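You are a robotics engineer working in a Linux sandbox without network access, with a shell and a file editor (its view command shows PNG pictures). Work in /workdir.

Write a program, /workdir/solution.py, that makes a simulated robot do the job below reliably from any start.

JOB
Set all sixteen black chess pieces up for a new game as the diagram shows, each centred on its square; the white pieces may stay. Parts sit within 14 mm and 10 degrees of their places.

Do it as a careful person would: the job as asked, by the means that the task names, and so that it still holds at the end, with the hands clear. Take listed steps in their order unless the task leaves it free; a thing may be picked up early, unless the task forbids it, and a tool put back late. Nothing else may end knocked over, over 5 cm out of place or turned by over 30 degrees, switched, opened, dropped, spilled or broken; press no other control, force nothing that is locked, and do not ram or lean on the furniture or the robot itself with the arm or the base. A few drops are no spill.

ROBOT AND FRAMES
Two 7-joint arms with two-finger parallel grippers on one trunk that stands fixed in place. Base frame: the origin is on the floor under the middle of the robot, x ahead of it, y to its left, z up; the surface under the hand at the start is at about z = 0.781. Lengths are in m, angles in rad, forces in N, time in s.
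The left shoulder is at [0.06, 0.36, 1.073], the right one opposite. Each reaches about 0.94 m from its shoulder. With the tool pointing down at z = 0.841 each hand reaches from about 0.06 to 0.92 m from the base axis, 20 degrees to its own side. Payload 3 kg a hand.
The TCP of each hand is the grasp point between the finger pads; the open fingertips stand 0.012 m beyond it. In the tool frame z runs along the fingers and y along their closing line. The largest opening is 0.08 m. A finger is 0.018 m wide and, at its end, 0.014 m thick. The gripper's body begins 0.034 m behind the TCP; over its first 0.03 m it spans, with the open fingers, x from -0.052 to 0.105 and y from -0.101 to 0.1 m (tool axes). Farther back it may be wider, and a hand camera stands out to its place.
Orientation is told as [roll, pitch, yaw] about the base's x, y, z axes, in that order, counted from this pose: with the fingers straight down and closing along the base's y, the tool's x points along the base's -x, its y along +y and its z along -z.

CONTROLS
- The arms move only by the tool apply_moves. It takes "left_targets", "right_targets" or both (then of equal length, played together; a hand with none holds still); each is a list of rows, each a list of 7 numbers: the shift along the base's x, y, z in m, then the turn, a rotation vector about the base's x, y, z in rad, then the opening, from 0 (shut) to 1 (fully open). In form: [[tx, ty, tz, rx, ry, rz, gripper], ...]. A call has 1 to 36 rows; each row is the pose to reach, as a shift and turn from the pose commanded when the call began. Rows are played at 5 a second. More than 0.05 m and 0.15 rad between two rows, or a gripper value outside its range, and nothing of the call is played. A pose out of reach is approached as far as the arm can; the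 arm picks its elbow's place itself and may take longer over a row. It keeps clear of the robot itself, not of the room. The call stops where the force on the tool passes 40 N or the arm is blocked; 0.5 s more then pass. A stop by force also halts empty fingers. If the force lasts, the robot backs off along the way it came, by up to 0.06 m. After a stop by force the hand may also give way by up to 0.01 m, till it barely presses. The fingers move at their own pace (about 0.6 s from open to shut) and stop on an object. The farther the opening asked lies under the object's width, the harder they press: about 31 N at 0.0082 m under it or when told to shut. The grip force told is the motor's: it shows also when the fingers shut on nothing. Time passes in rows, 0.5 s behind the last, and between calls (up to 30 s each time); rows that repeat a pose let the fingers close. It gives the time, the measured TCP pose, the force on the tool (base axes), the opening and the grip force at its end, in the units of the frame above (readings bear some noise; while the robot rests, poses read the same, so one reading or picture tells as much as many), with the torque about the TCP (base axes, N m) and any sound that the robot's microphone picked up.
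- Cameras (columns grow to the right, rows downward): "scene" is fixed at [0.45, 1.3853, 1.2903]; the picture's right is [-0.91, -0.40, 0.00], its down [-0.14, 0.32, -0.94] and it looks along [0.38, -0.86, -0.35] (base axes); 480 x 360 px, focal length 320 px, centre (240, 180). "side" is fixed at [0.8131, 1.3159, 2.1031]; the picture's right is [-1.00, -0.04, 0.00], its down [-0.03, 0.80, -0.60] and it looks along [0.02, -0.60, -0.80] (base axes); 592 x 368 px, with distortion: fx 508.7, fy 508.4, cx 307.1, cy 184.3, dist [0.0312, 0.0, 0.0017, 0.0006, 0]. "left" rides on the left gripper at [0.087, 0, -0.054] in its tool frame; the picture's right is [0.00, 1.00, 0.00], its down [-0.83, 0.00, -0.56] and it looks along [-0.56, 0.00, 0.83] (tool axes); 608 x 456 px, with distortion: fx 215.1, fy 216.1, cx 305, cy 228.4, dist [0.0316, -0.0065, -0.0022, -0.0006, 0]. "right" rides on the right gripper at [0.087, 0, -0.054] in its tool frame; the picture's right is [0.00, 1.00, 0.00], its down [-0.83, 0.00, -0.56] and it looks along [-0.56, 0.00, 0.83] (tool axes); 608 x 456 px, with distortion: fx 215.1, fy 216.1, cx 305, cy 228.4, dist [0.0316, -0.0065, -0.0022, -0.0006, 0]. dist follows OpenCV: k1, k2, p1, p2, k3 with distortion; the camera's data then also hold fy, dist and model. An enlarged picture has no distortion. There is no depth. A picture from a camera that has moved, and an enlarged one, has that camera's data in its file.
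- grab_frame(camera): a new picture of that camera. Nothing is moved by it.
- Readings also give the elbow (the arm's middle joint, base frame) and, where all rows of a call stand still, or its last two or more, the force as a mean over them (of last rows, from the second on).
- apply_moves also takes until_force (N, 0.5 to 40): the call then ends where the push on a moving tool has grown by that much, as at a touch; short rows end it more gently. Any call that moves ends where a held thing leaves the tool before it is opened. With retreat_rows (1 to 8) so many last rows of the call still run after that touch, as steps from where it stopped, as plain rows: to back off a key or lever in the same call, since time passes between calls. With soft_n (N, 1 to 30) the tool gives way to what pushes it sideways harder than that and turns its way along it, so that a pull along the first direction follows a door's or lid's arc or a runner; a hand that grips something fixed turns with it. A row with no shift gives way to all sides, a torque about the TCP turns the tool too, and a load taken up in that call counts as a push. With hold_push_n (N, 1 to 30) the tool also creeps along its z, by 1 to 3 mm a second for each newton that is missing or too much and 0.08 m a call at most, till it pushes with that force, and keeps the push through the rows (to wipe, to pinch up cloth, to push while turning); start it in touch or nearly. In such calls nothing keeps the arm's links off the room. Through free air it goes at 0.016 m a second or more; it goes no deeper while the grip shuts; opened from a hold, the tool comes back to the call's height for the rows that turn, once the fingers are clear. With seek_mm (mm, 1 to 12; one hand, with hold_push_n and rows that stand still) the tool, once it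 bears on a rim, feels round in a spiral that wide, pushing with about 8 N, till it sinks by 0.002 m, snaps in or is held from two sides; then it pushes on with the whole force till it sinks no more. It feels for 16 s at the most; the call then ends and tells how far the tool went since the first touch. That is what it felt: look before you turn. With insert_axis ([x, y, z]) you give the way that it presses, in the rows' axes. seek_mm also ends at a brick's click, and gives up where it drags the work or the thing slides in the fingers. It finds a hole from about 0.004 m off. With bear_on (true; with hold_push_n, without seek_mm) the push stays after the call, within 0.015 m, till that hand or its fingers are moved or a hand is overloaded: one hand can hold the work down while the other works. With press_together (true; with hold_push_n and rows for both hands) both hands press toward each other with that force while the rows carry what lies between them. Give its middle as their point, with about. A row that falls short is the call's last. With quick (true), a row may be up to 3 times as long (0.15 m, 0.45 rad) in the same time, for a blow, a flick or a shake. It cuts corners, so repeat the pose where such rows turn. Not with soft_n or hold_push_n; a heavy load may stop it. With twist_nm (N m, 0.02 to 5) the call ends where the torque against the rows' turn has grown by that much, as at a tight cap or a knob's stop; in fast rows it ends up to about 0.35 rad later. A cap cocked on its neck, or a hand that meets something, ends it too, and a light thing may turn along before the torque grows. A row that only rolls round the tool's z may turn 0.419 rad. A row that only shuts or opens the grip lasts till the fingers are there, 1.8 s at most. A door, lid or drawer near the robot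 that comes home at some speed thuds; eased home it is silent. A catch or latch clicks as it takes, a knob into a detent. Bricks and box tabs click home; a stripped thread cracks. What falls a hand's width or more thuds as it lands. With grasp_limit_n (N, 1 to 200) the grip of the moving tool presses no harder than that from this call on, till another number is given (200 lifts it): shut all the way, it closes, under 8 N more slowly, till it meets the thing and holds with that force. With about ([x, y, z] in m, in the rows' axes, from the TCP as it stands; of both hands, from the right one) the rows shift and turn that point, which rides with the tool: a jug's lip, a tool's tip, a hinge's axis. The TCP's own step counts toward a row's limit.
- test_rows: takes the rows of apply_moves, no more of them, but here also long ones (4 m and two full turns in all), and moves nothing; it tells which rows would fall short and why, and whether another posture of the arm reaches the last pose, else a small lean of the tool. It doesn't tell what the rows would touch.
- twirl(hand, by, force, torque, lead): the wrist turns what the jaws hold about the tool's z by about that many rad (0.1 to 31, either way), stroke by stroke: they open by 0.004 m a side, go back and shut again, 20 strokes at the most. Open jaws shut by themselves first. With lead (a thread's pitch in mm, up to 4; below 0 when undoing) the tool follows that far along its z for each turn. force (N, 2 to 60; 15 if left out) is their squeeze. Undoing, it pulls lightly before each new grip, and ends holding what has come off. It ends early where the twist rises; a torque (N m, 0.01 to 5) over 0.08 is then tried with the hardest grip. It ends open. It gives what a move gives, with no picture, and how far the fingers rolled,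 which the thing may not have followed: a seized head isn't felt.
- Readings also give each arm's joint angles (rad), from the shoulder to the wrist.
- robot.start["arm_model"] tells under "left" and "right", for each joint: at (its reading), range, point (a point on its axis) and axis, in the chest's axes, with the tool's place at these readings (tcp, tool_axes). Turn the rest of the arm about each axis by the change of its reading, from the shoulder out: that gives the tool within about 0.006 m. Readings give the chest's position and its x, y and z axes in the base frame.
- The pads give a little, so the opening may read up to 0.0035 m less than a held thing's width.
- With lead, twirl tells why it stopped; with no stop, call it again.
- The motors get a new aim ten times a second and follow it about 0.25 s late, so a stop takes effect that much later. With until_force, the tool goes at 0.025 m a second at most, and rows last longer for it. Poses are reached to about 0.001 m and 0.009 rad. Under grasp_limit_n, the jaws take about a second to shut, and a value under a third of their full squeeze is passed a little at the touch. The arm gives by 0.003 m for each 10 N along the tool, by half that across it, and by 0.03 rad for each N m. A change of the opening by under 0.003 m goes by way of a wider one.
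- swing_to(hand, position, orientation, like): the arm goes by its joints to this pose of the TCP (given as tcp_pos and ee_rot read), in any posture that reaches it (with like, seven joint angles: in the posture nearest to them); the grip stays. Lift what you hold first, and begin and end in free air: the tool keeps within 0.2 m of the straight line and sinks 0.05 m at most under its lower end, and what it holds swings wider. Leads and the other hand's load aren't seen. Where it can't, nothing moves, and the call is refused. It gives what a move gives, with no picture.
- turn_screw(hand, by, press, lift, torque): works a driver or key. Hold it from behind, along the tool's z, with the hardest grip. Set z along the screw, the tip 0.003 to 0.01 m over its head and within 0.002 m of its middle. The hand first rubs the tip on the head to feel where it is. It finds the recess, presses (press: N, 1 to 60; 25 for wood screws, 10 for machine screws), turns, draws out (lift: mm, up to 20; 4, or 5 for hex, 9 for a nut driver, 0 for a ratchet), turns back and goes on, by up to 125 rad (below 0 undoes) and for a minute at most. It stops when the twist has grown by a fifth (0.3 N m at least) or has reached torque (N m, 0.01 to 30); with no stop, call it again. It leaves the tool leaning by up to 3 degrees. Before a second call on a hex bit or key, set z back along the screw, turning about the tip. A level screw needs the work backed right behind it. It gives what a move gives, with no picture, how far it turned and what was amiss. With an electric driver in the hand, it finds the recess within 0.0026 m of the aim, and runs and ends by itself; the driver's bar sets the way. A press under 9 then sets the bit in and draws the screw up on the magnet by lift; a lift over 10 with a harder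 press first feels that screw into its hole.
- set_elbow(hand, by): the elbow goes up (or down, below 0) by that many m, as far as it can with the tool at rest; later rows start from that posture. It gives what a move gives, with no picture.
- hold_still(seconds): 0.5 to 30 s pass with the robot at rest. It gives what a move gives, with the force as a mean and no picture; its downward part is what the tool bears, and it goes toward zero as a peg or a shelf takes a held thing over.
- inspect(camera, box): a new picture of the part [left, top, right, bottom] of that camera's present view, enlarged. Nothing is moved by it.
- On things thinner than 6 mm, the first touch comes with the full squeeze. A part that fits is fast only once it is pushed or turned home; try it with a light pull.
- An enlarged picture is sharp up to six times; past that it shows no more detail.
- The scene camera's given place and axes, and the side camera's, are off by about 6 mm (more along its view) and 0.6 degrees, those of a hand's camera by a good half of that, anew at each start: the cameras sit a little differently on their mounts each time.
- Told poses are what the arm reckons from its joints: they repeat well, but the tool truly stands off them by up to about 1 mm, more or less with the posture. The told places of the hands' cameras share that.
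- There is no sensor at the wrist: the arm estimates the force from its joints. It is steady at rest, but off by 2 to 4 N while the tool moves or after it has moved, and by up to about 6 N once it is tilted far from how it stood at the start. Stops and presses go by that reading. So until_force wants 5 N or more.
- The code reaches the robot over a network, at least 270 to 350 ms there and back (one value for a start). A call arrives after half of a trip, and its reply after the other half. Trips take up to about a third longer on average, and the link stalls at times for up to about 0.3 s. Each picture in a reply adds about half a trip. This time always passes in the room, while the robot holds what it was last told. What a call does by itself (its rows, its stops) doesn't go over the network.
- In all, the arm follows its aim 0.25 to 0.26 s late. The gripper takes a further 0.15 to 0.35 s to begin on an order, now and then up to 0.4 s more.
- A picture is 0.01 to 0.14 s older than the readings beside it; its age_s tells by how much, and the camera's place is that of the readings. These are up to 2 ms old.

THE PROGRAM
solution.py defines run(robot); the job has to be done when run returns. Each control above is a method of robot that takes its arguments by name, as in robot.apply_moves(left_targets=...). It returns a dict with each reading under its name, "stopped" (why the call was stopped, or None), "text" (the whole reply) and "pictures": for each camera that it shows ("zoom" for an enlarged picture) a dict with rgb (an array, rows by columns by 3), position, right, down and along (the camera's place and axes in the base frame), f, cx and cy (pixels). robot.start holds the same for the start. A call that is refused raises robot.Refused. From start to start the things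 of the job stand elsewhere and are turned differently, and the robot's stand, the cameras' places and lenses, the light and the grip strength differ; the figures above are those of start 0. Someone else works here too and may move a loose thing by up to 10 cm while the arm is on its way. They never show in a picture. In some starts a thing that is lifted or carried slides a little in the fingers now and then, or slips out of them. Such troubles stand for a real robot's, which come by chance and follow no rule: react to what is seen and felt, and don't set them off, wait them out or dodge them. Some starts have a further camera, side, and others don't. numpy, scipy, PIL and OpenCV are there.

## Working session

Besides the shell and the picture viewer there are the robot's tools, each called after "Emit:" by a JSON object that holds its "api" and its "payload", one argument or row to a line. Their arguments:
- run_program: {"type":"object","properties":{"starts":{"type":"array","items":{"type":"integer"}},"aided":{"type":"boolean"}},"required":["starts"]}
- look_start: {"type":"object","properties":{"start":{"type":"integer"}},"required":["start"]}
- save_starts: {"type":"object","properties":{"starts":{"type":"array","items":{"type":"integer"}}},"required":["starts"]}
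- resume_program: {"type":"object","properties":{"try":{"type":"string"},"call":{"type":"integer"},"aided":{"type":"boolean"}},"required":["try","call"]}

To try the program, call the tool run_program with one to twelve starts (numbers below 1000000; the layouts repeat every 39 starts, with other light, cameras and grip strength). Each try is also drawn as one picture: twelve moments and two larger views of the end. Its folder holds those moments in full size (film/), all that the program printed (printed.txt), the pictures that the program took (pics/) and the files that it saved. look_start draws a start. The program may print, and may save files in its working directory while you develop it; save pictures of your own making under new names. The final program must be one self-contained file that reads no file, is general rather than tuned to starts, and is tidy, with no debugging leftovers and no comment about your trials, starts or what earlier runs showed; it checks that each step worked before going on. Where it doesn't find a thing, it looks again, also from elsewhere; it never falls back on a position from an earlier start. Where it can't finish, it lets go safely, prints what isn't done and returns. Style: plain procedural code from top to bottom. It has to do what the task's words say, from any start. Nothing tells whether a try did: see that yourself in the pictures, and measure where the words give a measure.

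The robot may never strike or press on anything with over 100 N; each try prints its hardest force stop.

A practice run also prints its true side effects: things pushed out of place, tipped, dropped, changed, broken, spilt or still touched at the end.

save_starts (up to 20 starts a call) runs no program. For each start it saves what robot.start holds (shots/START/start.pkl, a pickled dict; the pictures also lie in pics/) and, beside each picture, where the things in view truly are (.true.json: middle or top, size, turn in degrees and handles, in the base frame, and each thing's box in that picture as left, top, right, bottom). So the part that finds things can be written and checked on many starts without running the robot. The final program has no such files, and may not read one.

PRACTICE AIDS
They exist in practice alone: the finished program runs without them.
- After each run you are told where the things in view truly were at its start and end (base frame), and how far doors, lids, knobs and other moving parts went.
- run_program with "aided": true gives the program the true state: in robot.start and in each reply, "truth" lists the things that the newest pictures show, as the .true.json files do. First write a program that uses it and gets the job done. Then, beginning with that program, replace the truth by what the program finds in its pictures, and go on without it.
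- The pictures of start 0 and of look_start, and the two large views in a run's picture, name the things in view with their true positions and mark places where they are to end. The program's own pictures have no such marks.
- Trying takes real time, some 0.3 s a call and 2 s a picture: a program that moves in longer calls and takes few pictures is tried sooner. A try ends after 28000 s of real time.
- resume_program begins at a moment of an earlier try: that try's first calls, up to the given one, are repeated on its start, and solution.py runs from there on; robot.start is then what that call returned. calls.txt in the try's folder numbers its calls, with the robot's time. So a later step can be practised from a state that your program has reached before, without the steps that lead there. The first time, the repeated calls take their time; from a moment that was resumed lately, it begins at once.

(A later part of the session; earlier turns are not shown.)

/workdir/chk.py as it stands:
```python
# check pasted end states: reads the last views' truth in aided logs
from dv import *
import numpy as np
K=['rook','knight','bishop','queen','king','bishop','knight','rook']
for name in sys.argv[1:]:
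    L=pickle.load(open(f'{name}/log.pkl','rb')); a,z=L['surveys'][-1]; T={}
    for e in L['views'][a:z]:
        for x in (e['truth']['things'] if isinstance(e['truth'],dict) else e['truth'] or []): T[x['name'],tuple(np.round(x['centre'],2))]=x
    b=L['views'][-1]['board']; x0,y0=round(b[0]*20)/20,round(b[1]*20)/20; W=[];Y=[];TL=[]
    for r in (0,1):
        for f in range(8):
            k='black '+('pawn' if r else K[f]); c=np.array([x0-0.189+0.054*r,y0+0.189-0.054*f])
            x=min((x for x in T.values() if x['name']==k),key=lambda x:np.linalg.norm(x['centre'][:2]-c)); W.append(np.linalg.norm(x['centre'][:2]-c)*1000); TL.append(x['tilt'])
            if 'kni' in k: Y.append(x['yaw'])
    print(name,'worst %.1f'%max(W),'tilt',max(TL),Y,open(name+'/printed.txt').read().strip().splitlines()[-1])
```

Emit:
{"api": "run_program", "payload": {
  "starts": [3,4,8,9,11,18,19,20,21,27,28,29],
  "aided": true
}}

```text
start 3: the program ran to its end; ended at 691 s after 288 calls; force stops 0; side effects: none; picture: runs/014_start3/film.png
truly, at the start (base frame, m): black rook middle [0.777, 0.082, 0.818], turned -76.0 degrees; black knight middle [0.784, 0.197, 0.82], turned -87.0 degrees; black bishop middle [0.828, 0.006, 0.824], turned 10.0 degrees; black queen middle [0.844, -0.047, 0.829], turned -92.0 degrees; black king middle [0.614, 0.133, 0.834], turned -164.0 degrees; black bishop middle [0.678, -0.064, 0.824], turned -90.0 degrees; black knight middle [0.705, -0.148, 0.82], turned -24.0 degrees; black rook middle [0.543, 0.0, 0.794], turned -92.0 degrees; black pawn middle [0.715, 0.192, 0.813], turned -92.0 degrees; black pawn middle [0.687, 0.139, 0.813], turned -9.0 degrees; black pawn middle [0.698, 0.091, 0.813], turned -78.0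 degrees; black pawn middle [0.697, 0.023, 0.813], turned 97.0 degrees; black pawn middle [0.784, -0.007, 0.813], turned -91.0 degrees; black pawn middle [0.765, -0.21, 0.813], turned -136.0 degrees; black pawn middle [0.79, -0.139, 0.813], turned -99.0 degrees; black pawn middle [0.703, -0.264, 0.791], turned 8.0 degrees
truly, at the end (base frame, m): black rook middle [0.611, 0.189, 0.818], turned -121.0 degrees; black knight middle [0.611, 0.137, 0.82], turned 86.0 degrees; black bishop middle [0.611, 0.08, 0.824], turned -80.0 degrees; black queen middle [0.614, 0.021, 0.829], turned -138.0 degrees; black king middle [0.61, -0.025, 0.834], turned -164.0 degrees; black bishop middle [0.611, -0.081, 0.824], turned -90.0 degrees; black knight middle [0.611, -0.132, 0.82], turned 91.0 degrees; black rook middle [0.612, -0.191, 0.818], turned -139.0 degrees; black pawn middle [0.665, 0.189, 0.813], turned -92.0 degrees; black pawn middle [0.664, 0.134, 0.813], turned -10.0 degrees; black pawn middle [0.666, 0.08, 0.813], turned -67.0 degrees; black pawn middle [0.664, 0.026, 0.813], turned 98.0 degrees; black pawn middle [0.665, -0.08, 0.813], turned 121.0 degrees; black pawn middle [0.666, -0.188, 0.813], turned -136.0 degrees; black pawn middle [0.667, -0.137, 0.814], turned -24.0 degrees; black pawn middle [0.665, -0.028, 0.813], turned 132.0 degrees
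All sixteen black pieces stand on their squares.
surveys 4 moves 22 failed 2 sounds 0 stops 3 elbow 1.1279 swings 1

start 4: the program ran to its end; ended at 557 s after 236 calls; force stops 0; side effects: none; picture: runs/014_start4/film.png
truly, at the start (base frame, m): black rook middle [0.805, 0.213, 0.818], turned 144.0 degrees; black knight middle [0.8, 0.284, 0.82], turned 107.0 degrees; black bishop middle [0.813, 0.124, 0.824], turned -8.0 degrees; black queen middle [0.859, 0.042, 0.829], turned 40.0 degrees; black king middle [0.52, 0.208, 0.793], turned -98.0 degrees; black bishop middle [0.685, 0.029, 0.824], turned -175.0 degrees; black knight middle [0.701, -0.042, 0.82], turned -1.0 degrees; black rook middle [0.642, 0.1, 0.818], turned -74.0 degrees; black pawn middle [0.735, 0.357, 0.791], turned -179.0 degrees; black pawn middle [0.692, 0.25, 0.813], turned 56.0 degrees; black pawn middle [0.719, 0.175, 0.813], turned -89.0 degrees; black pawn middle [0.719, 0.127, 0.813], turned -91.0 degrees; black pawn middle [0.779, 0.07, 0.813], turned -62.0 degrees; black pawn middle [0.788, -0.11, 0.813], turned 81.0 degrees; black pawn middle [0.753, -0.043, 0.813], turned -107.0 degrees; black pawn middle [0.706, -0.101, 0.813], turned -84.0 degrees
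truly, at the end (base frame, m): black rook middle [0.611, 0.289, 0.818], turned 99.0 degrees; black knight middle [0.612, 0.235, 0.82], turned 92.0 degrees; black bishop middle [0.612, 0.181, 0.824], turned 67.0 degrees; black queen middle [0.61, 0.127, 0.829], turned -35.0 degrees; black king middle [0.612, 0.074, 0.834], turned -93.0 degrees; black bishop middle [0.613, 0.019, 0.824], turned -175.0 degrees; black knight middle [0.612, -0.032, 0.82], turned 96.0 degrees; black rook middle [0.613, -0.089, 0.818], turned -74.0 degrees; black pawn middle [0.665, 0.073, 0.813], turned 34.0 degrees; black pawn middle [0.665, 0.289, 0.813], turned 57.0 degrees; black pawn middle [0.664, 0.234, 0.813], turned -89.0 degrees; black pawn middle [0.666, 0.182, 0.813], turned -152.0 degrees; black pawn middle [0.666, 0.126, 0.813], turned -32.0 degrees; black pawn middle [0.666, -0.089, 0.813], turned 80.0 degrees; black pawn middle [0.666, 0.019, 0.813], turned -107.0 degrees; black pawn middle [0.667, -0.032, 0.814], turned -83.0 degrees
All sixteen black pieces stand on their squares.
surveys 2 moves 19 failed 0 sounds 0 stops 0 elbow 1.1199 swings 0

start 8: the program ran to its end; ended at 881 s after 360 calls; force stops 0; side effects: none; picture: runs/014_start8/film.png
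truly, at the start (base frame, m): black rook middle [0.833, 0.159, 0.818], turned -161.0 degrees; black knight middle [0.853, 0.241, 0.82], turned -81.0 degrees; black bishop middle [0.893, 0.059, 0.824], turned 36.0 degrees; black queen middle [0.88, 0.0, 0.829], turned -4.0 degrees; black king middle [0.682, 0.215, 0.834], turned -123.0 degrees; black bishop middle [0.719, -0.042, 0.824], turned -72.0 degrees; black knight middle [0.768, -0.099, 0.82], turned 20.0 degrees; black rook middle [0.65, -0.001, 0.818], turned -63.0 degrees; black pawn middle [0.776, 0.248, 0.813], turned -87.0 degrees; black pawn middle [0.758, 0.185, 0.813], turned -68.0 degrees; black pawn middle [0.737, 0.112, 0.813], turned 104.0 degrees; black pawn middle [0.791, 0.094, 0.813], turned -10.0 degrees; black pawn middle [0.828, 0.028, 0.813], turned -75.0 degrees; black pawn middle [0.838, -0.151, 0.813], turned -17.0 degrees; black pawn middle [0.819, -0.085, 0.813], turned -74.0 degrees; black pawn middle [0.739, -0.161, 0.813], turned 77.0 degrees
truly, at the end (base frame, m): black rook middle [0.661, 0.238, 0.818], turned 108.0 degrees; black knight middle [0.661, 0.186, 0.82], turned 85.0 degrees; black bishop middle [0.893, 0.059, 0.824], turned 36.0 degrees; black queen middle [0.88, 0.0, 0.829], turned -4.0 degrees; black king middle [0.663, 0.022, 0.834], turned -123.0 degrees; black bishop middle [0.662, -0.032, 0.824], turned -86.0 degrees; black knight middle [0.662, -0.084, 0.82], turned 93.0 degrees; black rook middle [0.661, -0.14, 0.818], turned -48.0 degrees; black pawn middle [0.716, 0.239, 0.813], turned -87.0 degrees; black pawn middle [0.716, 0.185, 0.813], turned -70.0 degrees; black pawn middle [0.716, 0.132, 0.813], turned 103.0 degrees; black pawn middle [0.715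, 0.077, 0.813], turned -25.0 degrees; black pawn middle [0.716, 0.023, 0.813], turned -165.0 degrees; black pawn middle [0.715, -0.082, 0.814], turned 103.0 degrees; black pawn middle [0.715, -0.03, 0.813], turned -119.0 degrees; black pawn middle [0.716, -0.138, 0.813], turned 78.0 degrees
Not done: a black queen is not set on its place; a black bishop is not set on its place.
surveys 9 moves 22 failed 8 sounds 0 stops 8 elbow 1.0858 swings 8

start 9: the program ran to its end; ended at 495 s after 219 calls; force stops 0; side effects: none; picture: runs/014_start9/film.png
truly, at the start (base frame, m): black rook middle [0.784, 0.152, 0.818], turned -20.0 degrees; black knight middle [0.786, 0.249, 0.82], turned 129.0 degrees; black bishop middle [0.808, 0.091, 0.824], turned 8.0 degrees; black queen middle [0.839, 0.039, 0.829], turned -85.0 degrees; black king middle [0.63, 0.154, 0.834], turned -41.0 degrees; black bishop middle [0.651, -0.041, 0.824], turned -101.0 degrees; black knight middle [0.713, -0.068, 0.82], turned -16.0 degrees; black rook middle [0.597, 0.036, 0.818], turned 130.0 degrees; black pawn middle [0.728, 0.244, 0.813], turned -60.0 degrees; black pawn middle [0.725, 0.173, 0.813], turned -85.0 degrees; black pawn middle [0.7, 0.123, 0.813], turned -90.0 degrees; black pawn middle [0.732, 0.073, 0.813], turned -84.0 degrees; black pawn middle [0.788, 0.043, 0.813], turned -98.0 degrees; black pawn middle [0.764, -0.146, 0.813], turned -86.0 degrees; black pawn middle [0.78, -0.079, 0.813], turned -103.0 degrees; black pawn middle [0.692, -0.121, 0.813], turned 17.0 degrees
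truly, at the end (base frame, m): black rook middle [0.611, 0.237, 0.818], turned -50.0 degrees; black knight middle [0.612, 0.186, 0.82], turned 88.0 degrees; black bishop middle [0.612, 0.13, 0.824], turned -82.0 degrees; black queen middle [0.613, 0.075, 0.829], turned -175.0 degrees; black king middle [0.611, 0.021, 0.834], turned -42.0 degrees; black bishop middle [0.612, -0.033, 0.824], turned -102.0 degrees; black knight middle [0.612, -0.082, 0.82], turned 95.0 degrees; black rook middle [0.613, -0.14, 0.818], turned 129.0 degrees; black pawn middle [0.665, 0.239, 0.813], turned -60.0 degrees; black pawn middle [0.664, 0.186, 0.813], turned -89.0 degrees; black pawn middle [0.665, 0.131, 0.813], turned -90.0 degrees; black pawn middle [0.665, 0.075, 0.813], turned -99.0 degrees; black pawn middle [0.664, 0.022, 0.813], turned 171.0 degrees; black pawn middle [0.666, -0.138, 0.813], turned -85.0 degrees; black pawn middle [0.667, -0.032, 0.813], turned -58.0 degrees; black pawn middle [0.665, -0.085, 0.814], turned 16.0 degrees
All sixteen black pieces stand on their squares.
surveys 3 moves 17 failed 1 sounds 0 stops 0 elbow 1.1409 swings 0

start 11: the program ran to its end; ended at 515 s after 220 calls; force stops 0; side effects: none; picture: runs/014_start11/film.png
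truly, at the start (base frame, m): black rook middle [0.767, 0.19, 0.818], turned -84.0 degrees; black knight middle [0.773, 0.289, 0.82], turned -84.0 degrees; black bishop middle [0.817, 0.137, 0.824], turned -176.0 degrees; black queen middle [0.859, 0.088, 0.829], turned -6.0 degrees; black king middle [0.593, 0.25, 0.834], turned 141.0 degrees; black bishop middle [0.665, 0.0, 0.824], turned -86.0 degrees; black knight middle [0.72, -0.039, 0.82], turned -21.0 degrees; black rook middle [0.633, 0.072, 0.818], turned -126.0 degrees; black pawn middle [0.711, 0.3, 0.813], turned -87.0 degrees; black pawn middle [0.737, 0.237, 0.813], turned -81.0 degrees; black pawn middle [0.705, 0.171, 0.813], turned -86.0 degrees; black pawn middle [0.726, 0.124, 0.813], turned -82.0 degrees; black pawn middle [0.798, 0.068, 0.813], turned 58.0 degrees; black pawn middle [0.794, -0.091, 0.813], turned 173.0 degrees; black pawn middle [0.79, -0.035, 0.813], turned -78.0 degrees; black pawn middle [0.688, -0.087, 0.813], turned -90.0 degrees
truly, at the end (base frame, m): black rook middle [0.612, 0.289, 0.818], turned -84.0 degrees; black knight middle [0.613, 0.239, 0.82], turned 89.0 degrees; black bishop middle [0.611, 0.183, 0.824], turned 94.0 degrees; black queen middle [0.61, 0.13, 0.829], turned -111.0 degrees; black king middle [0.612, 0.075, 0.834], turned 141.0 degrees; black bishop middle [0.613, 0.019, 0.824], turned -86.0 degrees; black knight middle [0.614, -0.032, 0.82], turned 95.0 degrees; black rook middle [0.612, -0.09, 0.818], turned -126.0 degrees; black pawn middle [0.667, 0.29, 0.813], turned -109.0 degrees; black pawn middle [0.666, 0.235, 0.813], turned -80.0 degrees; black pawn middle [0.666, 0.182, 0.813], turned -71.0 degrees; black pawn middle [0.666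, 0.127, 0.813], turned -83.0 degrees; black pawn middle [0.667, 0.074, 0.813], turned -93.0 degrees; black pawn middle [0.667, -0.089, 0.813], turned -127.0 degrees; black pawn middle [0.667, 0.019, 0.813], turned 26.0 degrees; black pawn middle [0.669, -0.034, 0.814], turned -89.0 degrees
All sixteen black pieces stand on their squares.
surveys 3 moves 17 failed 1 sounds 0 stops 0 elbow 1.1309 swings 0

start 18: the program ran to its end; ended at 483 s after 207 calls; force stops 0; side effects: none; picture: runs/014_start18/film.png
truly, at the start (base frame, m): black rook middle [0.781, 0.015, 0.818], turned -81.0 degrees; black knight middle [0.77, 0.142, 0.82], turned -86.0 degrees; black bishop middle [0.828, -0.034, 0.824], turned 12.0 degrees; black queen middle [0.83, -0.094, 0.829], turned -82.0 degrees; black king middle [0.594, 0.059, 0.834], turned 127.0 degrees; black bishop middle [0.681, -0.132, 0.824], turned 18.0 degrees; black knight middle [0.717, -0.182, 0.82], turned -9.0 degrees; black rook middle [0.539, -0.073, 0.794], turned 68.0 degrees; black pawn middle [0.71, 0.144, 0.813], turned -96.0 degrees; black pawn middle [0.703, 0.09, 0.813], turned -87.0 degrees; black pawn middle [0.722, 0.03, 0.813], turned -82.0 degrees; black pawn middle [0.711, -0.025, 0.813], turned -87.0 degrees; black pawn middle [0.783, -0.071, 0.813], turned -94.0 degrees; black pawn middle [0.792, -0.252, 0.813], turned -102.0 degrees; black pawn middle [0.79, -0.184, 0.813], turned -80.0 degrees; black pawn middle [0.701, -0.251, 0.813], turned -84.0 degrees
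truly, at the end (base frame, m): black rook middle [0.61, 0.139, 0.818], turned -96.0 degrees; black knight middle [0.61, 0.088, 0.82], turned 85.0 degrees; black bishop middle [0.611, 0.03, 0.824], turned -32.0 degrees; black queen middle [0.611, -0.022, 0.829], turned -22.0 degrees; black king middle [0.611, -0.076, 0.834], turned 127.0 degrees; black bishop middle [0.611, -0.131, 0.824], turned 18.0 degrees; black knight middle [0.611, -0.181, 0.82], turned 94.0 degrees; black rook middle [0.612, -0.24, 0.818], turned 88.0 degrees; black pawn middle [0.665, 0.139, 0.813], turned -97.0 degrees; black pawn middle [0.664, 0.085, 0.813], turned -88.0 degrees; black pawn middle [0.666, 0.029, 0.813], turned -81.0 degrees; black pawn middle [0.664, -0.023, 0.813], turned -87.0 degrees; black pawn middle [0.663, -0.077, 0.813], turned 116.0 degrees; black pawn middle [0.667, -0.24, 0.813], turned -102.0 degrees; black pawn middle [0.664, -0.131, 0.813], turned -170.0 degrees; black pawn middle [0.662, -0.186, 0.814], turned -84.0 degrees
All sixteen black pieces stand on their squares.
surveys 2 moves 17 failed 0 sounds 0 stops 0 elbow 1.1199 swings 0

start 19: the program ran to its end; ended at 443 s after 195 calls; force stops 0; side effects: none; picture: runs/014_start19/film.png
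truly, at the start (base frame, m): black rook middle [0.774, 0.087, 0.818], turned -97.0 degrees; black knight middle [0.78, 0.159, 0.82], turned 171.0 degrees; black bishop middle [0.824, 0.059, 0.824], turned -96.0 degrees; black queen middle [0.831, -0.034, 0.829], turned -86.0 degrees; black king middle [0.6, 0.102, 0.834], turned 107.0 degrees; black bishop middle [0.671, -0.053, 0.824], turned 173.0 degrees; black knight middle [0.727, -0.138, 0.82], turned -175.0 degrees; black rook middle [0.617, -0.036, 0.818], turned -115.0 degrees; black pawn middle [0.727, 0.199, 0.813], turned -87.0 degrees; black pawn middle [0.702, 0.134, 0.813], turned -76.0 degrees; black pawn middle [0.725, 0.091, 0.813], turned -88.0 degrees; black pawn middle [0.716, 0.028, 0.813], turned -32.0 degrees; black pawn middle [0.771, -0.006, 0.813], turned -80.0 degrees; black pawn middle [0.802, -0.212, 0.813], turned 119.0 degrees; black pawn middle [0.805, -0.132, 0.813], turned 7.0 degrees; black pawn middle [0.695, -0.207, 0.813], turned 72.0 degrees
truly, at the end (base frame, m): black rook middle [0.611, 0.189, 0.818], turned -22.0 degrees; black knight middle [0.611, 0.138, 0.82], turned 88.0 degrees; black bishop middle [0.61, 0.081, 0.824], turned -171.0 degrees; black queen middle [0.613, 0.025, 0.829], turned -131.0 degrees; black king middle [0.611, -0.026, 0.834], turned 107.0 degrees; black bishop middle [0.611, -0.082, 0.824], turned 172.0 degrees; black knight middle [0.611, -0.136, 0.82], turned 87.0 degrees; black rook middle [0.611, -0.189, 0.818], turned -114.0 degrees; black pawn middle [0.665, 0.189, 0.813], turned -72.0 degrees; black pawn middle [0.666, 0.135, 0.813], turned -75.0 degrees; black pawn middle [0.666, 0.081, 0.813], turned -88.0 degrees; black pawn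 middle [0.665, 0.027, 0.813], turned -32.0 degrees; black pawn middle [0.664, -0.027, 0.813], turned 174.0 degrees; black pawn middle [0.664, -0.19, 0.813], turned 149.0 degrees; black pawn middle [0.666, -0.082, 0.813], turned 127.0 degrees; black pawn middle [0.666, -0.139, 0.814], turned 72.0 degrees
All sixteen black pieces stand on their squares.
surveys 2 moves 16 failed 0 sounds 0 stops 0 elbow 1.1379 swings 0

start 20: the program ran to its end; ended at 568 s after 238 calls; force stops 0; side effects: none; picture: runs/014_start20/film.png
truly, at the start (base frame, m): black rook middle [0.777, -0.04, 0.818], turned 64.0 degrees; black knight middle [0.788, 0.088, 0.82], turned -155.0 degrees; black bishop middle [0.832, -0.062, 0.824], turned 10.0 degrees; black queen middle [0.851, -0.124, 0.829], turned 18.0 degrees; black king middle [0.52, 0.062, 0.793], turned 97.0 degrees; black bishop middle [0.636, -0.19, 0.824], turned 128.0 degrees; black knight middle [0.714, -0.231, 0.82], turned -21.0 degrees; black rook middle [0.609, -0.135, 0.818], turned -118.0 degrees; black pawn middle [0.725, 0.098, 0.813], turned -100.0 degrees; black pawn middle [0.735, 0.036, 0.813], turned -72.0 degrees; black pawn middle [0.712, -0.026, 0.813], turned -77.0 degrees; black pawn middle [0.728, -0.071, 0.813], turned -88.0 degrees; black pawn middle [0.793, -0.123, 0.813], turned -159.0 degrees; black pawn middle [0.762, -0.362, 0.791], turned -147.0 degrees; black pawn middle [0.786, -0.26, 0.813], turned 63.0 degrees; black pawn middle [0.719, -0.312, 0.813], turned -36.0 degrees
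truly, at the end (base frame, m): black rook middle [0.612, 0.09, 0.818], turned 49.0 degrees; black knight middle [0.611, 0.038, 0.82], turned 91.0 degrees; black bishop middle [0.612, -0.018, 0.824], turned -50.0 degrees; black queen middle [0.612, -0.07, 0.829], turned 93.0 degrees; black king middle [0.612, -0.126, 0.834], turned 12.0 degrees; black bishop middle [0.611, -0.182, 0.824], turned 127.0 degrees; black knight middle [0.611, -0.23, 0.82], turned 90.0 degrees; black rook middle [0.613, -0.289, 0.818], turned -118.0 degrees; black pawn middle [0.664, 0.092, 0.813], turned -99.0 degrees; black pawn middle [0.665, 0.036, 0.813], turned -57.0 degrees; black pawn middle [0.664, -0.018, 0.813], turned -77.0 degrees; black pawn middle [0.665, -0.072, 0.813], turned -88.0 degrees; black pawn middle [0.666, -0.124, 0.813], turned -159.0 degrees; black pawn middle [0.663, -0.288, 0.813], turned -109.0 degrees; black pawn middle [0.666, -0.179, 0.813], turned 62.0 degrees; black pawn middle [0.664, -0.232, 0.814], turned -36.0 degrees
All sixteen black pieces stand on their squares.
surveys 3 moves 19 failed 1 sounds 0 stops 1 elbow 1.122 swings 0

start 21: the program ran to its end; ended at 546 s after 243 calls; force stops 0; side effects: none; picture: runs/014_start21/film.png
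truly, at the start (base frame, m): black rook middle [0.79, 0.087, 0.818], turned -95.0 degrees; black knight middle [0.765, 0.194, 0.82], turned -86.0 degrees; black bishop middle [0.83, 0.013, 0.824], turned 2.0 degrees; black queen middle [0.843, -0.047, 0.829], turned -35.0 degrees; black king middle [0.624, 0.11, 0.834], turned 173.0 degrees; black bishop middle [0.664, -0.108, 0.824], turned -19.0 degrees; black knight middle [0.727, -0.13, 0.82], turned -14.0 degrees; black rook middle [0.537, -0.035, 0.794], turned 94.0 degrees; black pawn middle [0.707, 0.203, 0.813], turned -88.0 degrees; black pawn middle [0.727, 0.122, 0.813], turned -85.0 degrees; black pawn middle [0.73, 0.075, 0.813], turned -132.0 degrees; black pawn middle [0.705, 0.021, 0.813], turned -95.0 degrees; black pawn middle [0.776, -0.004, 0.813], turned -64.0 degrees; black pawn middle [0.771, -0.196, 0.813], turned -94.0 degrees; black pawn middle [0.778, -0.133, 0.813], turned -86.0 degrees; black pawn middle [0.73, -0.199, 0.813], turned -93.0 degrees
truly, at the end (base frame, m): black rook middle [0.61, 0.187, 0.818], turned -155.0 degrees; black knight middle [0.61, 0.137, 0.82], turned 86.0 degrees; black bishop middle [0.612, 0.078, 0.824], turned -88.0 degrees; black queen middle [0.614, 0.032, 0.829], turned 55.0 degrees; black king middle [0.612, -0.029, 0.834], turned 173.0 degrees; black bishop middle [0.611, -0.083, 0.824], turned -19.0 degrees; black knight middle [0.61, -0.131, 0.82], turned 91.0 degrees; black rook middle [0.612, -0.191, 0.818], turned 131.0 degrees; black pawn middle [0.665, 0.188, 0.813], turned -89.0 degrees; black pawn middle [0.664, 0.134, 0.813], turned -85.0 degrees; black pawn middle [0.663, 0.08, 0.813], turned -132.0 degrees; black pawn middle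 [0.664, 0.029, 0.813], turned -96.0 degrees; black pawn middle [0.665, -0.028, 0.813], turned -162.0 degrees; black pawn middle [0.663, -0.132, 0.814], turned -94.0 degrees; black pawn middle [0.664, -0.08, 0.813], turned -86.0 degrees; black pawn middle [0.664, -0.189, 0.813], turned -93.0 degrees
All sixteen black pieces stand on their squares.
surveys 3 moves 19 failed 1 sounds 0 stops 0 elbow 1.12 swings 0

start 27: the program ran to its end; ended at 7641 s after 3611 calls; force stops 0; side effects: none; picture: runs/014_start27/film.png
truly, at the start (base frame, m): black rook middle [0.779, 0.069, 0.818], turned -97.0 degrees; black knight middle [0.804, 0.16, 0.82], turned 142.0 degrees; black bishop middle [0.825, 0.035, 0.824], turned 2.0 degrees; black queen middle [0.827, -0.025, 0.829], turned -49.0 degrees; black king middle [0.628, 0.105, 0.834], turned 109.0 degrees; black bishop middle [0.672, -0.103, 0.824], turned -103.0 degrees; black knight middle [0.727, -0.13, 0.82], turned -14.0 degrees; black rook middle [0.622, -0.001, 0.818], turned -108.0 degrees; black pawn middle [0.716, 0.19, 0.813], turned -87.0 degrees; black pawn middle [0.747, 0.138, 0.813], turned -56.0 degrees; black pawn middle [0.692, 0.107, 0.813], turned 111.0 degrees; black pawn middle [0.689, 0.025, 0.813], turned -141.0 degrees; black pawn middle [0.774, -0.038, 0.813], turned -88.0 degrees; black pawn middle [0.789, -0.175, 0.813], turned -31.0 degrees; black pawn middle [0.777, -0.129, 0.813], turned -97.0 degrees; black pawn middle [0.694, -0.189, 0.813], turned 7.0 degrees
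truly, at the end (base frame, m): black rook middle [0.612, 0.189, 0.818], turned -143.0 degrees; black knight middle [0.613, 0.136, 0.82], turned 90.0 degrees; black bishop middle [0.613, 0.081, 0.824], turned -95.0 degrees; black queen middle [0.612, 0.026, 0.829], turned 28.0 degrees; black king middle [0.666, -0.027, 0.834], turned 111.0 degrees; black bishop middle [0.61, -0.077, 0.824], turned -107.0 degrees; black knight middle [0.617, -0.109, 0.824], turned 84.0 degrees; black rook middle [0.613, -0.192, 0.818], turned -93.0 degrees; black pawn middle [0.666, 0.189, 0.813], turned -88.0 degrees; black pawn middle [0.666, 0.134, 0.813], turned -55.0 degrees; black pawn middle [0.666, 0.081, 0.813], turned 95.0 degrees; black pawn middle [0.666, 0.029, 0.813], turned -111.0 degrees; black pawn middle [0.611, -0.026, 0.813], turned -57.0 degrees; black pawn middle [0.669, -0.136, 0.814], turned -46.0 degrees; black pawn middle [0.666, -0.081, 0.813], turned -158.0 degrees; black pawn middle [0.666, -0.189, 0.813], turned 7.0 degrees
Not done: 1 of the black pieces could not be found; a black king is not set on its place; a black knight is not set on its place; a black pawn is not set on its place.
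surveys 26 moves 298 failed 17 sounds 0 stops 6 elbow 1.125 swings 2

start 28: the program ran to its end; ended at 522 s after 228 calls; force stops 0; side effects: none; picture: runs/014_start28/film.png
truly, at the start (base frame, m): black rook middle [0.796, 0.113, 0.818], turned -8.0 degrees; black knight middle [0.794, 0.181, 0.82], turned 134.0 degrees; black bishop middle [0.848, 0.031, 0.824], turned -9.0 degrees; black queen middle [0.835, -0.033, 0.829], turned -91.0 degrees; black king middle [0.624, 0.156, 0.834], turned -84.0 degrees; black bishop middle [0.639, -0.105, 0.824], turned -74.0 degrees; black knight middle [0.722, -0.149, 0.82], turned -22.0 degrees; black rook middle [0.601, -0.027, 0.818], turned -115.0 degrees; black pawn middle [0.712, 0.197, 0.813], turned 84.0 degrees; black pawn middle [0.709, 0.149, 0.813], turned -85.0 degrees; black pawn middle [0.727, 0.087, 0.813], turned -84.0 degrees; black pawn middle [0.733, 0.039, 0.813], turned -80.0 degrees; black pawn middle [0.773, -0.012, 0.813], turned -87.0 degrees; black pawn middle [0.8, -0.181, 0.815], turned 167.0 degrees; black pawn middle [0.778, -0.132, 0.813], turned -90.0 degrees; black pawn middle [0.686, -0.262, 0.791], turned 38.0 degrees
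truly, at the end (base frame, m): black rook middle [0.61, 0.189, 0.818], turned -68.0 degrees; black knight middle [0.61, 0.136, 0.82], turned 89.0 degrees; black bishop middle [0.61, 0.082, 0.824], turned -99.0 degrees; black queen middle [0.612, 0.028, 0.829], turned -16.0 degrees; black king middle [0.61, -0.027, 0.834], turned -84.0 degrees; black bishop middle [0.611, -0.081, 0.824], turned -74.0 degrees; black knight middle [0.61, -0.131, 0.82], turned 92.0 degrees; black rook middle [0.61, -0.19, 0.818], turned -112.0 degrees; black pawn middle [0.665, 0.188, 0.813], turned 84.0 degrees; black pawn middle [0.665, 0.136, 0.813], turned -71.0 degrees; black pawn middle [0.666, 0.08, 0.813], turned -84.0 degrees; black pawn middle [0.664, 0.026, 0.813], turned -95.0 degrees; black pawn middle [0.664, -0.027, 0.813], turned 138.0 degrees; black pawn middle [0.664, -0.133, 0.814], turned 167.0 degrees; black pawn middle [0.664, -0.08, 0.813], turned -46.0 degrees; black pawn middle [0.664, -0.19, 0.813], turned 130.0 degrees
All sixteen black pieces stand on their squares.
surveys 3 moves 17 failed 1 sounds 0 stops 0 elbow 1.101 swings 0

start 29: the program ran to its end; ended at 527 s after 230 calls; force stops 0; side effects: none; picture: runs/014_start29/film.png
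truly, at the start (base frame, m): black rook middle [0.776, 0.082, 0.818], turned 136.0 degrees; black knight middle [0.753, 0.185, 0.82], turned -88.0 degrees; black bishop middle [0.859, 0.005, 0.824], turned -24.0 degrees; black queen middle [0.833, -0.055, 0.829], turned -78.0 degrees; black king middle [0.612, 0.118, 0.834], turned -103.0 degrees; black bishop middle [0.644, -0.107, 0.824], turned 71.0 degrees; black knight middle [0.693, -0.145, 0.82], turned 97.0 degrees; black rook middle [0.612, -0.045, 0.818], turned -118.0 degrees; black pawn middle [0.698, 0.188, 0.813], turned 78.0 degrees; black pawn middle [0.712, 0.129, 0.813], turned -82.0 degrees; black pawn middle [0.726, 0.076, 0.813], turned -81.0 degrees; black pawn middle [0.721, 0.029, 0.813], turned -84.0 degrees; black pawn middle [0.801, -0.005, 0.813], turned -11.0 degrees; black pawn middle [0.793, -0.189, 0.814], turned 51.0 degrees; black pawn middle [0.753, -0.135, 0.813], turned -90.0 degrees; black pawn middle [0.729, -0.211, 0.813], turned -164.0 degrees
truly, at the end (base frame, m): black rook middle [0.611, 0.187, 0.818], turned 90.0 degrees; black knight middle [0.611, 0.137, 0.82], turned 87.0 degrees; black bishop middle [0.611, 0.08, 0.824], turned -130.0 degrees; black queen middle [0.611, 0.027, 0.829], turned 12.0 degrees; black king middle [0.61, -0.028, 0.834], turned -104.0 degrees; black bishop middle [0.611, -0.082, 0.824], turned 71.0 degrees; black knight middle [0.611, -0.134, 0.82], turned 90.0 degrees; black rook middle [0.611, -0.191, 0.818], turned -118.0 degrees; black pawn middle [0.666, 0.189, 0.813], turned 78.0 degrees; black pawn middle [0.665, 0.133, 0.813], turned -82.0 degrees; black pawn middle [0.664, 0.08, 0.813], turned -92.0 degrees; black pawn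 middle [0.666, 0.026, 0.813], turned -83.0 degrees; black pawn middle [0.665, -0.028, 0.813], turned 124.0 degrees; black pawn middle [0.663, -0.132, 0.814], turned 53.0 degrees; black pawn middle [0.665, -0.081, 0.813], turned -104.0 degrees; black pawn middle [0.664, -0.188, 0.813], turned -164.0 degrees
All sixteen black pieces stand on their squares.
surveys 3 moves 17 failed 1 sounds 0 stops 0 elbow 1.077 swings 1
```

```bash
cd /workdir && python chk.py runs/014_start{3,4,9,11,18,19,20,21,28,29}; echo; grep -v '^    q \|^    b' runs/014_start8/dev.txt | grep -B3 -E 'travel False|SWING' | grep -E 'MOVE|travel|SWING' | cut -c1-290 | head -24
```

```text
runs/014_start3 worst 6.7 tilt 6 [86.0, 91.0] surveys 4 moves 22 failed 2 sounds 0 stops 3 elbow 1.1279 swings 1
runs/014_start4 worst 3.6 tilt 5 [92.0, 96.0] surveys 2 moves 19 failed 0 sounds 0 stops 0 elbow 1.1199 swings 0
runs/014_start9 worst 3.2 tilt 0 [88.0, 95.0] surveys 3 moves 17 failed 1 sounds 0 stops 0 elbow 1.1409 swings 0
runs/014_start11 worst 4.5 tilt 5 [89.0, 95.0] surveys 3 moves 17 failed 1 sounds 0 stops 0 elbow 1.1309 swings 0
runs/014_start18 worst 4.0 tilt 5 [85.0, 94.0] surveys 2 moves 17 failed 0 sounds 0 stops 0 elbow 1.1199 swings 0
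runs/014_start19 worst 4.1 tilt 5 [88.0, 87.0] surveys 2 moves 16 failed 0 sounds 0 stops 0 elbow 1.1379 swings 0
runs/014_start20 worst 5.0 tilt 5 [91.0, 90.0] surveys 3 moves 19 failed 1 sounds 0 stops 1 elbow 1.122 swings 0
runs/014_start21 worst 5.8 tilt 5 [86.0, 91.0] surveys 3 moves 19 failed 1 sounds 0 stops 0 elbow 1.12 swings 0
runs/014_start28 worst 4.1 tilt 6 [89.0, 92.0] surveys 3 moves 17 failed 1 sounds 0 stops 0 elbow 1.101 swings 0
runs/014_start29 worst 3.6 tilt 5 [87.0, 90.0] surveys 3 moves 17 failed 1 sounds 0 stops 0 elbow 1.077 swings 1

[80s #35]     travel False left stopped stopped in row 1 (left hand): the held thing left the tool; the commanded pose is now the measured one at [ 0.662 -0.03   0.854 -1.574  0.172] goal [ 0.661 -0.03   0.844 -1.571  0.175] gap 0.0 F [0.3, 0.3, -0.1] q [ 0.19  0.79  0.44  1.58 -0.23  0.75
[419s #188] MOVE bqueen [29.6, -49.2, 0.0] tilt 0 square left -> [-189.0, 27.0] yaw -30>-135 lean 35>35 cost 13.4
[430s #190]     travel False left stopped None at [ 0.865  0.033  0.943 -0.5    0.335] goal [ 0.88   0.001  0.903 -0.524  0.349] gap 0.0311 F [0.3, 0.4, -0.2] q [ 0.3   1.28  0.28  0.46 -0.24  1.09 -0.08] | ['left hand out of reach, approached as far as the arm can: row 18 (row 18: the arm
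[435s #192]     SWING True left [-0.49  0.25  0.02  1.96 -0.    0.93 -0.46] [-0.48  0.25  0.02  1.96 -0.01  0.93 -0.45]
[465s #211] MOVE bbishop [43.0, 9.8, 0.0] tilt 0 square left -> [-189.0, 81.0] yaw -30>-135 lean 35>35 cost 12.7
[490s #213]     travel False left stopped None at [ 0.883  0.077  0.943 -0.506  0.342] goal [ 0.893  0.06   0.903 -0.524  0.349] gap 0.028 F [-0.3, -0.6, 0.5] q [ 0.22  1.29  0.39  0.45 -0.33  1.09 -0.14] | ['left hand out of reach, approached as far as the arm can: row 17 (row 17: the arm
[497s #215]     SWING True left [-0.66  0.25  0.21  1.96 -0.06  0.93 -0.42] [-0.49  0.25  0.03  1.96 -0.01  0.93 -0.45]
[527s #234] MOVE bqueen [29.8, -49.2, 0.0] tilt 0 square right -> [-189.0, 27.0] yaw 30>-30 lean 35>35 cost 13.2
[555s #236]     SWING True right [-2.58 -0.54  1.99  1.93  0.56  1.05 -0.83] [-0.54  0.25  0.08  1.96 -0.03  0.93 -0.44]
[560s #237]     travel False right stopped None at [ 0.864 -0.034  0.943  0.491  0.326] goal [0.88  0.001 0.903 0.524 0.349] gap 0.0314 F [-2.8, -2.8, -0.3] q [ 0.31  1.25  0.25  0.51 -0.22  1.07 -0.07] | ['right hand out of reach, approached as far as the arm can: row 18 (row 18: the arm 
[565s #239]     SWING True right [-0.43  0.25 -0.04  1.96  0.02  0.93 -0.48] [-0.49  0.25  0.02  1.96 -0.    0.93 -0.46]
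[598s #258] MOVE bbishop [42.6, 9.5, 0.0] tilt 0 square left -> [-189.0, 81.0] yaw -195>-120 lean -35>-35 cost 13.1
[620s #260]     travel False left stopped None at [ 0.86   0.113  0.96  -2.784 -0.225] goal [ 0.893  0.06   0.903 -3.403 -0.349] gap 0.0286 F [-1.6, 0.3, -1.0] q [ 0.18  1.23  0.54  0.49 -0.67  1.32 -2.33] | ['left hand out of reach, approached as far as the arm can: row 3 (row 3: the arm 
[628s #263]     SWING True left [-0.59  0.25  0.14  1.96 -0.04  0.94 -0.43] [-0.52  0.25  0.06  1.96 -0.02  0.94 -0.45]
[658s #282] MOVE bbishop [42.7, 9.5, 0.0] tilt 0 square left -> [-189.0, 81.0] yaw -195>-120 lean -35>-35 cost 16.8
[688s #286]     travel False left stopped None at [ 0.881  0.08   0.943 -3.282 -0.335] goal [ 0.893  0.06   0.903 -3.403 -0.349] gap 0.0286 F [-1.2, -0.5, 0.5] q [ 0.17  1.34  0.72  0.44 -0.81  1.15 -2.8 ] | ['left hand out of reach, approached as far as the arm can: row 3 (row 3: the arm 
[699s #290]     SWING True left [-0.72  0.26  0.27  1.96 -0.08  0.93 -0.41] [-0.52  0.25  0.06  1.96 -0.02  0.93 -0.45]
[730s #309] MOVE bqueen [29.8, -49.2, 0.0] tilt 0 square left -> [-189.0, 27.0] yaw -210>30 lean -35>-35 cost 34.3
[759s #313]     travel False left stopped None at [ 0.864  0.033  0.943 -3.469 -0.331] goal [ 0.88   0.001  0.903 -3.665 -0.349] gap 0.0316 F [-1.2, -0.3, 0.6] q [ 0.18  1.33  0.8   0.49 -0.85  1.14 -2.92] | ['left hand out of reach, approached as far as the arm can: row 4 (row 4: the arm 
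[770s #317]     SWING True left [-0.86  0.27  0.42  1.95 -0.14  0.94 -0.37] [-0.49  0.25  0.03  1.95 -0.01  0.94 -0.46]
[802s #336] MOVE bqueen [29.8, -49.2, 0.0] tilt 0 square left -> [-189.0, 27.0] yaw -30>-135 lean 35>35 cost 16.5
[827s #338]     travel False left stopped None at [ 0.865  0.034  0.944 -0.489  0.332] goal [ 0.88   0.001  0.903 -0.524  0.349] gap 0.0316 F [0.3, -0.2, 0.2] q [ 0.27  1.28  0.39  0.47 -0.37  1.09 -0.05] | ['left hand out of reach, approached as far as the arm can: row 18 (row 18: the arm
[833s #340]     SWING True left [-0.68  0.26  0.22  1.96 -0.06  0.94 -0.43] [-0.51  0.25  0.05  1.96 -0.01  0.94 -0.46]
```

```bash
cd /workdir && grep -v '^    q \|^    b' runs/014_start27/dev.txt | grep -E 'SURVEY|MOVE|FAILED|STOP|pick False|confirm v[0-9]+ False' | cut -c1-190 | head -48
```

```text
[36s #20] SURVEY True views 0.. board [0.801 0.    0.791 0.005] cpu 16 black 16 todo 16
[36s #20] MOVE bbishop [-128.2, -102.5, 0.0] tilt 0 square left -> [-189.0, -81.0] yaw -105>-105 lean 10>10 cost 0.6
[69s #29] MOVE brook [-178.6, -0.0, 0.0] tilt 0 square left -> [-189.0, -189.0] yaw -120>-105 lean 10>10 cost 1.6
[88s #38] MOVE bking [-172.1, 105.8, 0.0] tilt 0 square left -> [-189.0, -27.0] yaw -105>-105 lean 0>0 cost 0.7
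[107s #47] MOVE brook [-21.3, 69.2, 0.0] tilt 0 square left -> [-189.0, 189.0] yaw -90>-135 lean 10>10 cost 1.8
[127s #56] MOVE bknight [-76.0, -128.0, 0.0] tilt 0 az -15 square right -> [-189.0, -135.0] yaw -15>90 lean -10>-10 cost 1.8
[153s #65]     STOP stopped in row 3 (right hand): the force on the tool changed by as much as was asked; the commanded pose now l
    confirm v17 False shift [0. 0.] purity -0.85 stray 107 bknight [-189.0, -135.0, 0.0] tilt 0 az 90  TRUE black knight d [ -4.3 -27.8  -3.5] yaw 86.0 tilt 24
[156s #68]   FAILED
[239s #107] SURVEY True views 18.. board [0.801 0.    0.791 0.001] cpu 51 black 15 todo 12
[239s #107] MOVE bknight [-176.5, -113.7, 15.6] tilt 100 az 116 lie right -> [-255.0, -81.0] yaw -64>45 lean -12>-12 cost 11.0
    confirm v34 False shift [-1.3  0.4] purity 0.88 stray 549 bknight [-177.9, -113.3, 14.4] tilt 89 az 112  TRUE black bishop d [  3.4 -10.1 -18.1] yaw -107.0 tilt 0
[273s #109]   FAILED
[348s #148] SURVEY True views 35.. board [0.801 0.    0.791 0.001] cpu 37 black 15 todo 12
[348s #148] MOVE bknight [-176.5, -113.9, 15.7] tilt 100 az 116 lie left -> [-255.0, -81.0] yaw -64>45 lean -12>-12 cost 11.3
    pick False err [ 2.2 -2.9 15.6] [-0.5  0.8] gap 51.7 exp 32.2 F [-2.0, 0.4, 28.0] q [ 0.39  0.96  0.44  1.31 -0.51  1.16 -0.26]
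[390s #154]   FAILED
[470s #192] SURVEY True views 52.. board [ 0.801 -0.     0.791 -0.   ] cpu 42 black 15 todo 12
[470s #192] MOVE bknight [-177.0, -115.3, 15.6] tilt 100 az 115 lie left -> [-255.0, -81.0] yaw -65>45 lean -12>-12 cost 13.3
    pick False err [ 3.5 -2.2 16. ] [0.1 0.9] gap 51.7 exp 32.5 F [-3.0, -0.2, 29.6] q [ 0.4   0.96  0.43  1.3  -0.48  1.16 -0.22]
[508s #197]   FAILED
[586s #235] SURVEY True views 69.. board [ 0.801 -0.     0.791  0.001] cpu 43 black 15 todo 12
[586s #235] MOVE bpawn [-111.8, 25.5, 0.0] tilt 0 square left -> [-135.0, 27.0] yaw 0>0 lean 0>0 cost 2.1
[631s #244] MOVE bpawn [-108.6, 107.8, 0.0] tilt 0 square left -> [-135.0, 81.0] yaw 30>30 lean 0>0 cost 2.3
[649s #253] MOVE bpawn [-84.1, 191.0, 0.0] tilt 0 square left -> [-135.0, 189.0] yaw 30>30 lean -10>-10 cost 2.4
[666s #262] MOVE bknight [3.9, 159.5, 0.0] tilt 0 az 142 square left -> [-189.0, 135.0] yaw -38>-90 lean 0>0 cost 2.3
[685s #271] MOVE bpawn [-53.4, 138.8, 0.0] tilt 0 square left -> [-135.0, 135.0] yaw -135>-135 lean 0>0 cost 2.7
[703s #280] MOVE bpawn [-107.0, -188.0, 0.0] tilt 0 square right -> [-135.0, -189.0] yaw 0>0 lean -10>-10 cost 2.8
[727s #291] MOVE bpawn [-24.0, -128.0, 0.0] tilt 0 square right -> [-135.0, -81.0] yaw 60>0 lean 0>0 cost 3.0
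[747s #300] MOVE bpawn [-11.5, -174.2, 0.0] tilt 0 square right -> [-135.0, -135.0] yaw -30>-45 lean 0>0 cost 3.3
[765s #309] MOVE bqueen [27.0, -24.5, 0.0] tilt 0 square right -> [-189.0, 27.0] yaw 30>120 lean 20>20 cost 5.3
[787s #318] MOVE bbishop [24.3, 35.5, 0.0] tilt 0 square left -> [-189.0, 81.0] yaw -30>-120 lean 20>20 cost 5.4
[814s #329] MOVE bpawn [-26.8, -37.2, 0.0] tilt 0 square right -> [-135.0, -27.0] yaw 105>135 lean 10>10 cost 6.3
[842s #341] MOVE bking [-188.2, -29.2, 0.0] tilt 0 stand right -> [-81.0, -81.0] yaw 135>135 lean 0>0 cost 0.0
[860s #350] MOVE bking [-79.2, -78.0, 0.0] tilt 0 square right -> [-189.0, -27.0] yaw 135>135 lean 0>0 cost 2.7
[878s #359] MOVE bking [-189.4, -28.8, 0.0] tilt 0 stand right -> [-81.0, -81.0] yaw 135>135 lean 0>0 cost 0.0
[896s #368] MOVE bking [-83.2, -78.0, 0.0] tilt 0 square right -> [-189.0, -27.0] yaw 135>135 lean 0>0 cost 2.7
[914s #377] MOVE bking [-188.2, -30.0, 0.0] tilt 0 stand right -> [-81.0, -81.0] yaw 135>135 lean 0>0 cost 0.0
[933s #386] MOVE bking [-78.4, -78.3, 0.0] tilt 0 square right -> [-189.0, -27.0] yaw 135>135 lean 0>0 cost 2.7
[950s #395] MOVE bking [-190.2, -30.0, 0.0] tilt 0 stand right -> [-81.0, -81.0] yaw 135>135 lean 0>0 cost 0.0
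[968s #404] MOVE bking [-79.1, -76.9, 0.0] tilt 0 square right -> [-189.0, -27.0] yaw 135>135 lean 0>0 cost 2.7
[985s #413] MOVE bking [-190.2, -31.5, 0.0] tilt 0 stand right -> [-81.0, -81.0] yaw 135>135 lean 0>0 cost 0.0
[1003s #422] MOVE bking [-77.2, -80.3, 0.0] tilt 0 square right -> [-189.0, -27.0] yaw 135>135 lean 0>0 cost 2.7
[1022s #431] MOVE bking [-190.9, -29.0, 0.0] tilt 0 stand right -> [-81.0, -81.0] yaw 135>135 lean 0>0 cost 0.0
[1040s #440] MOVE bking [-80.2, -77.3, 0.0] tilt 0 square right -> [-189.0, -27.0] yaw 135>135 lean 0>0 cost 2.7
[1057s #449] MOVE bking [-189.8, -33.0, 0.0] tilt 0 stand right -> [-81.0, -81.0] yaw 135>135 lean 0>0 cost 0.0
[1075s #458] MOVE bking [-78.8, -77.3, 0.0] tilt 0 square right -> [-189.0, -27.0] yaw 135>135 lean 0>0 cost 2.7
[1092s #467] MOVE bking [-190.9, -30.7, 0.0] tilt 0 stand right -> [-81.0, -81.0] yaw 135>135 lean 0>0 cost 0.0
```

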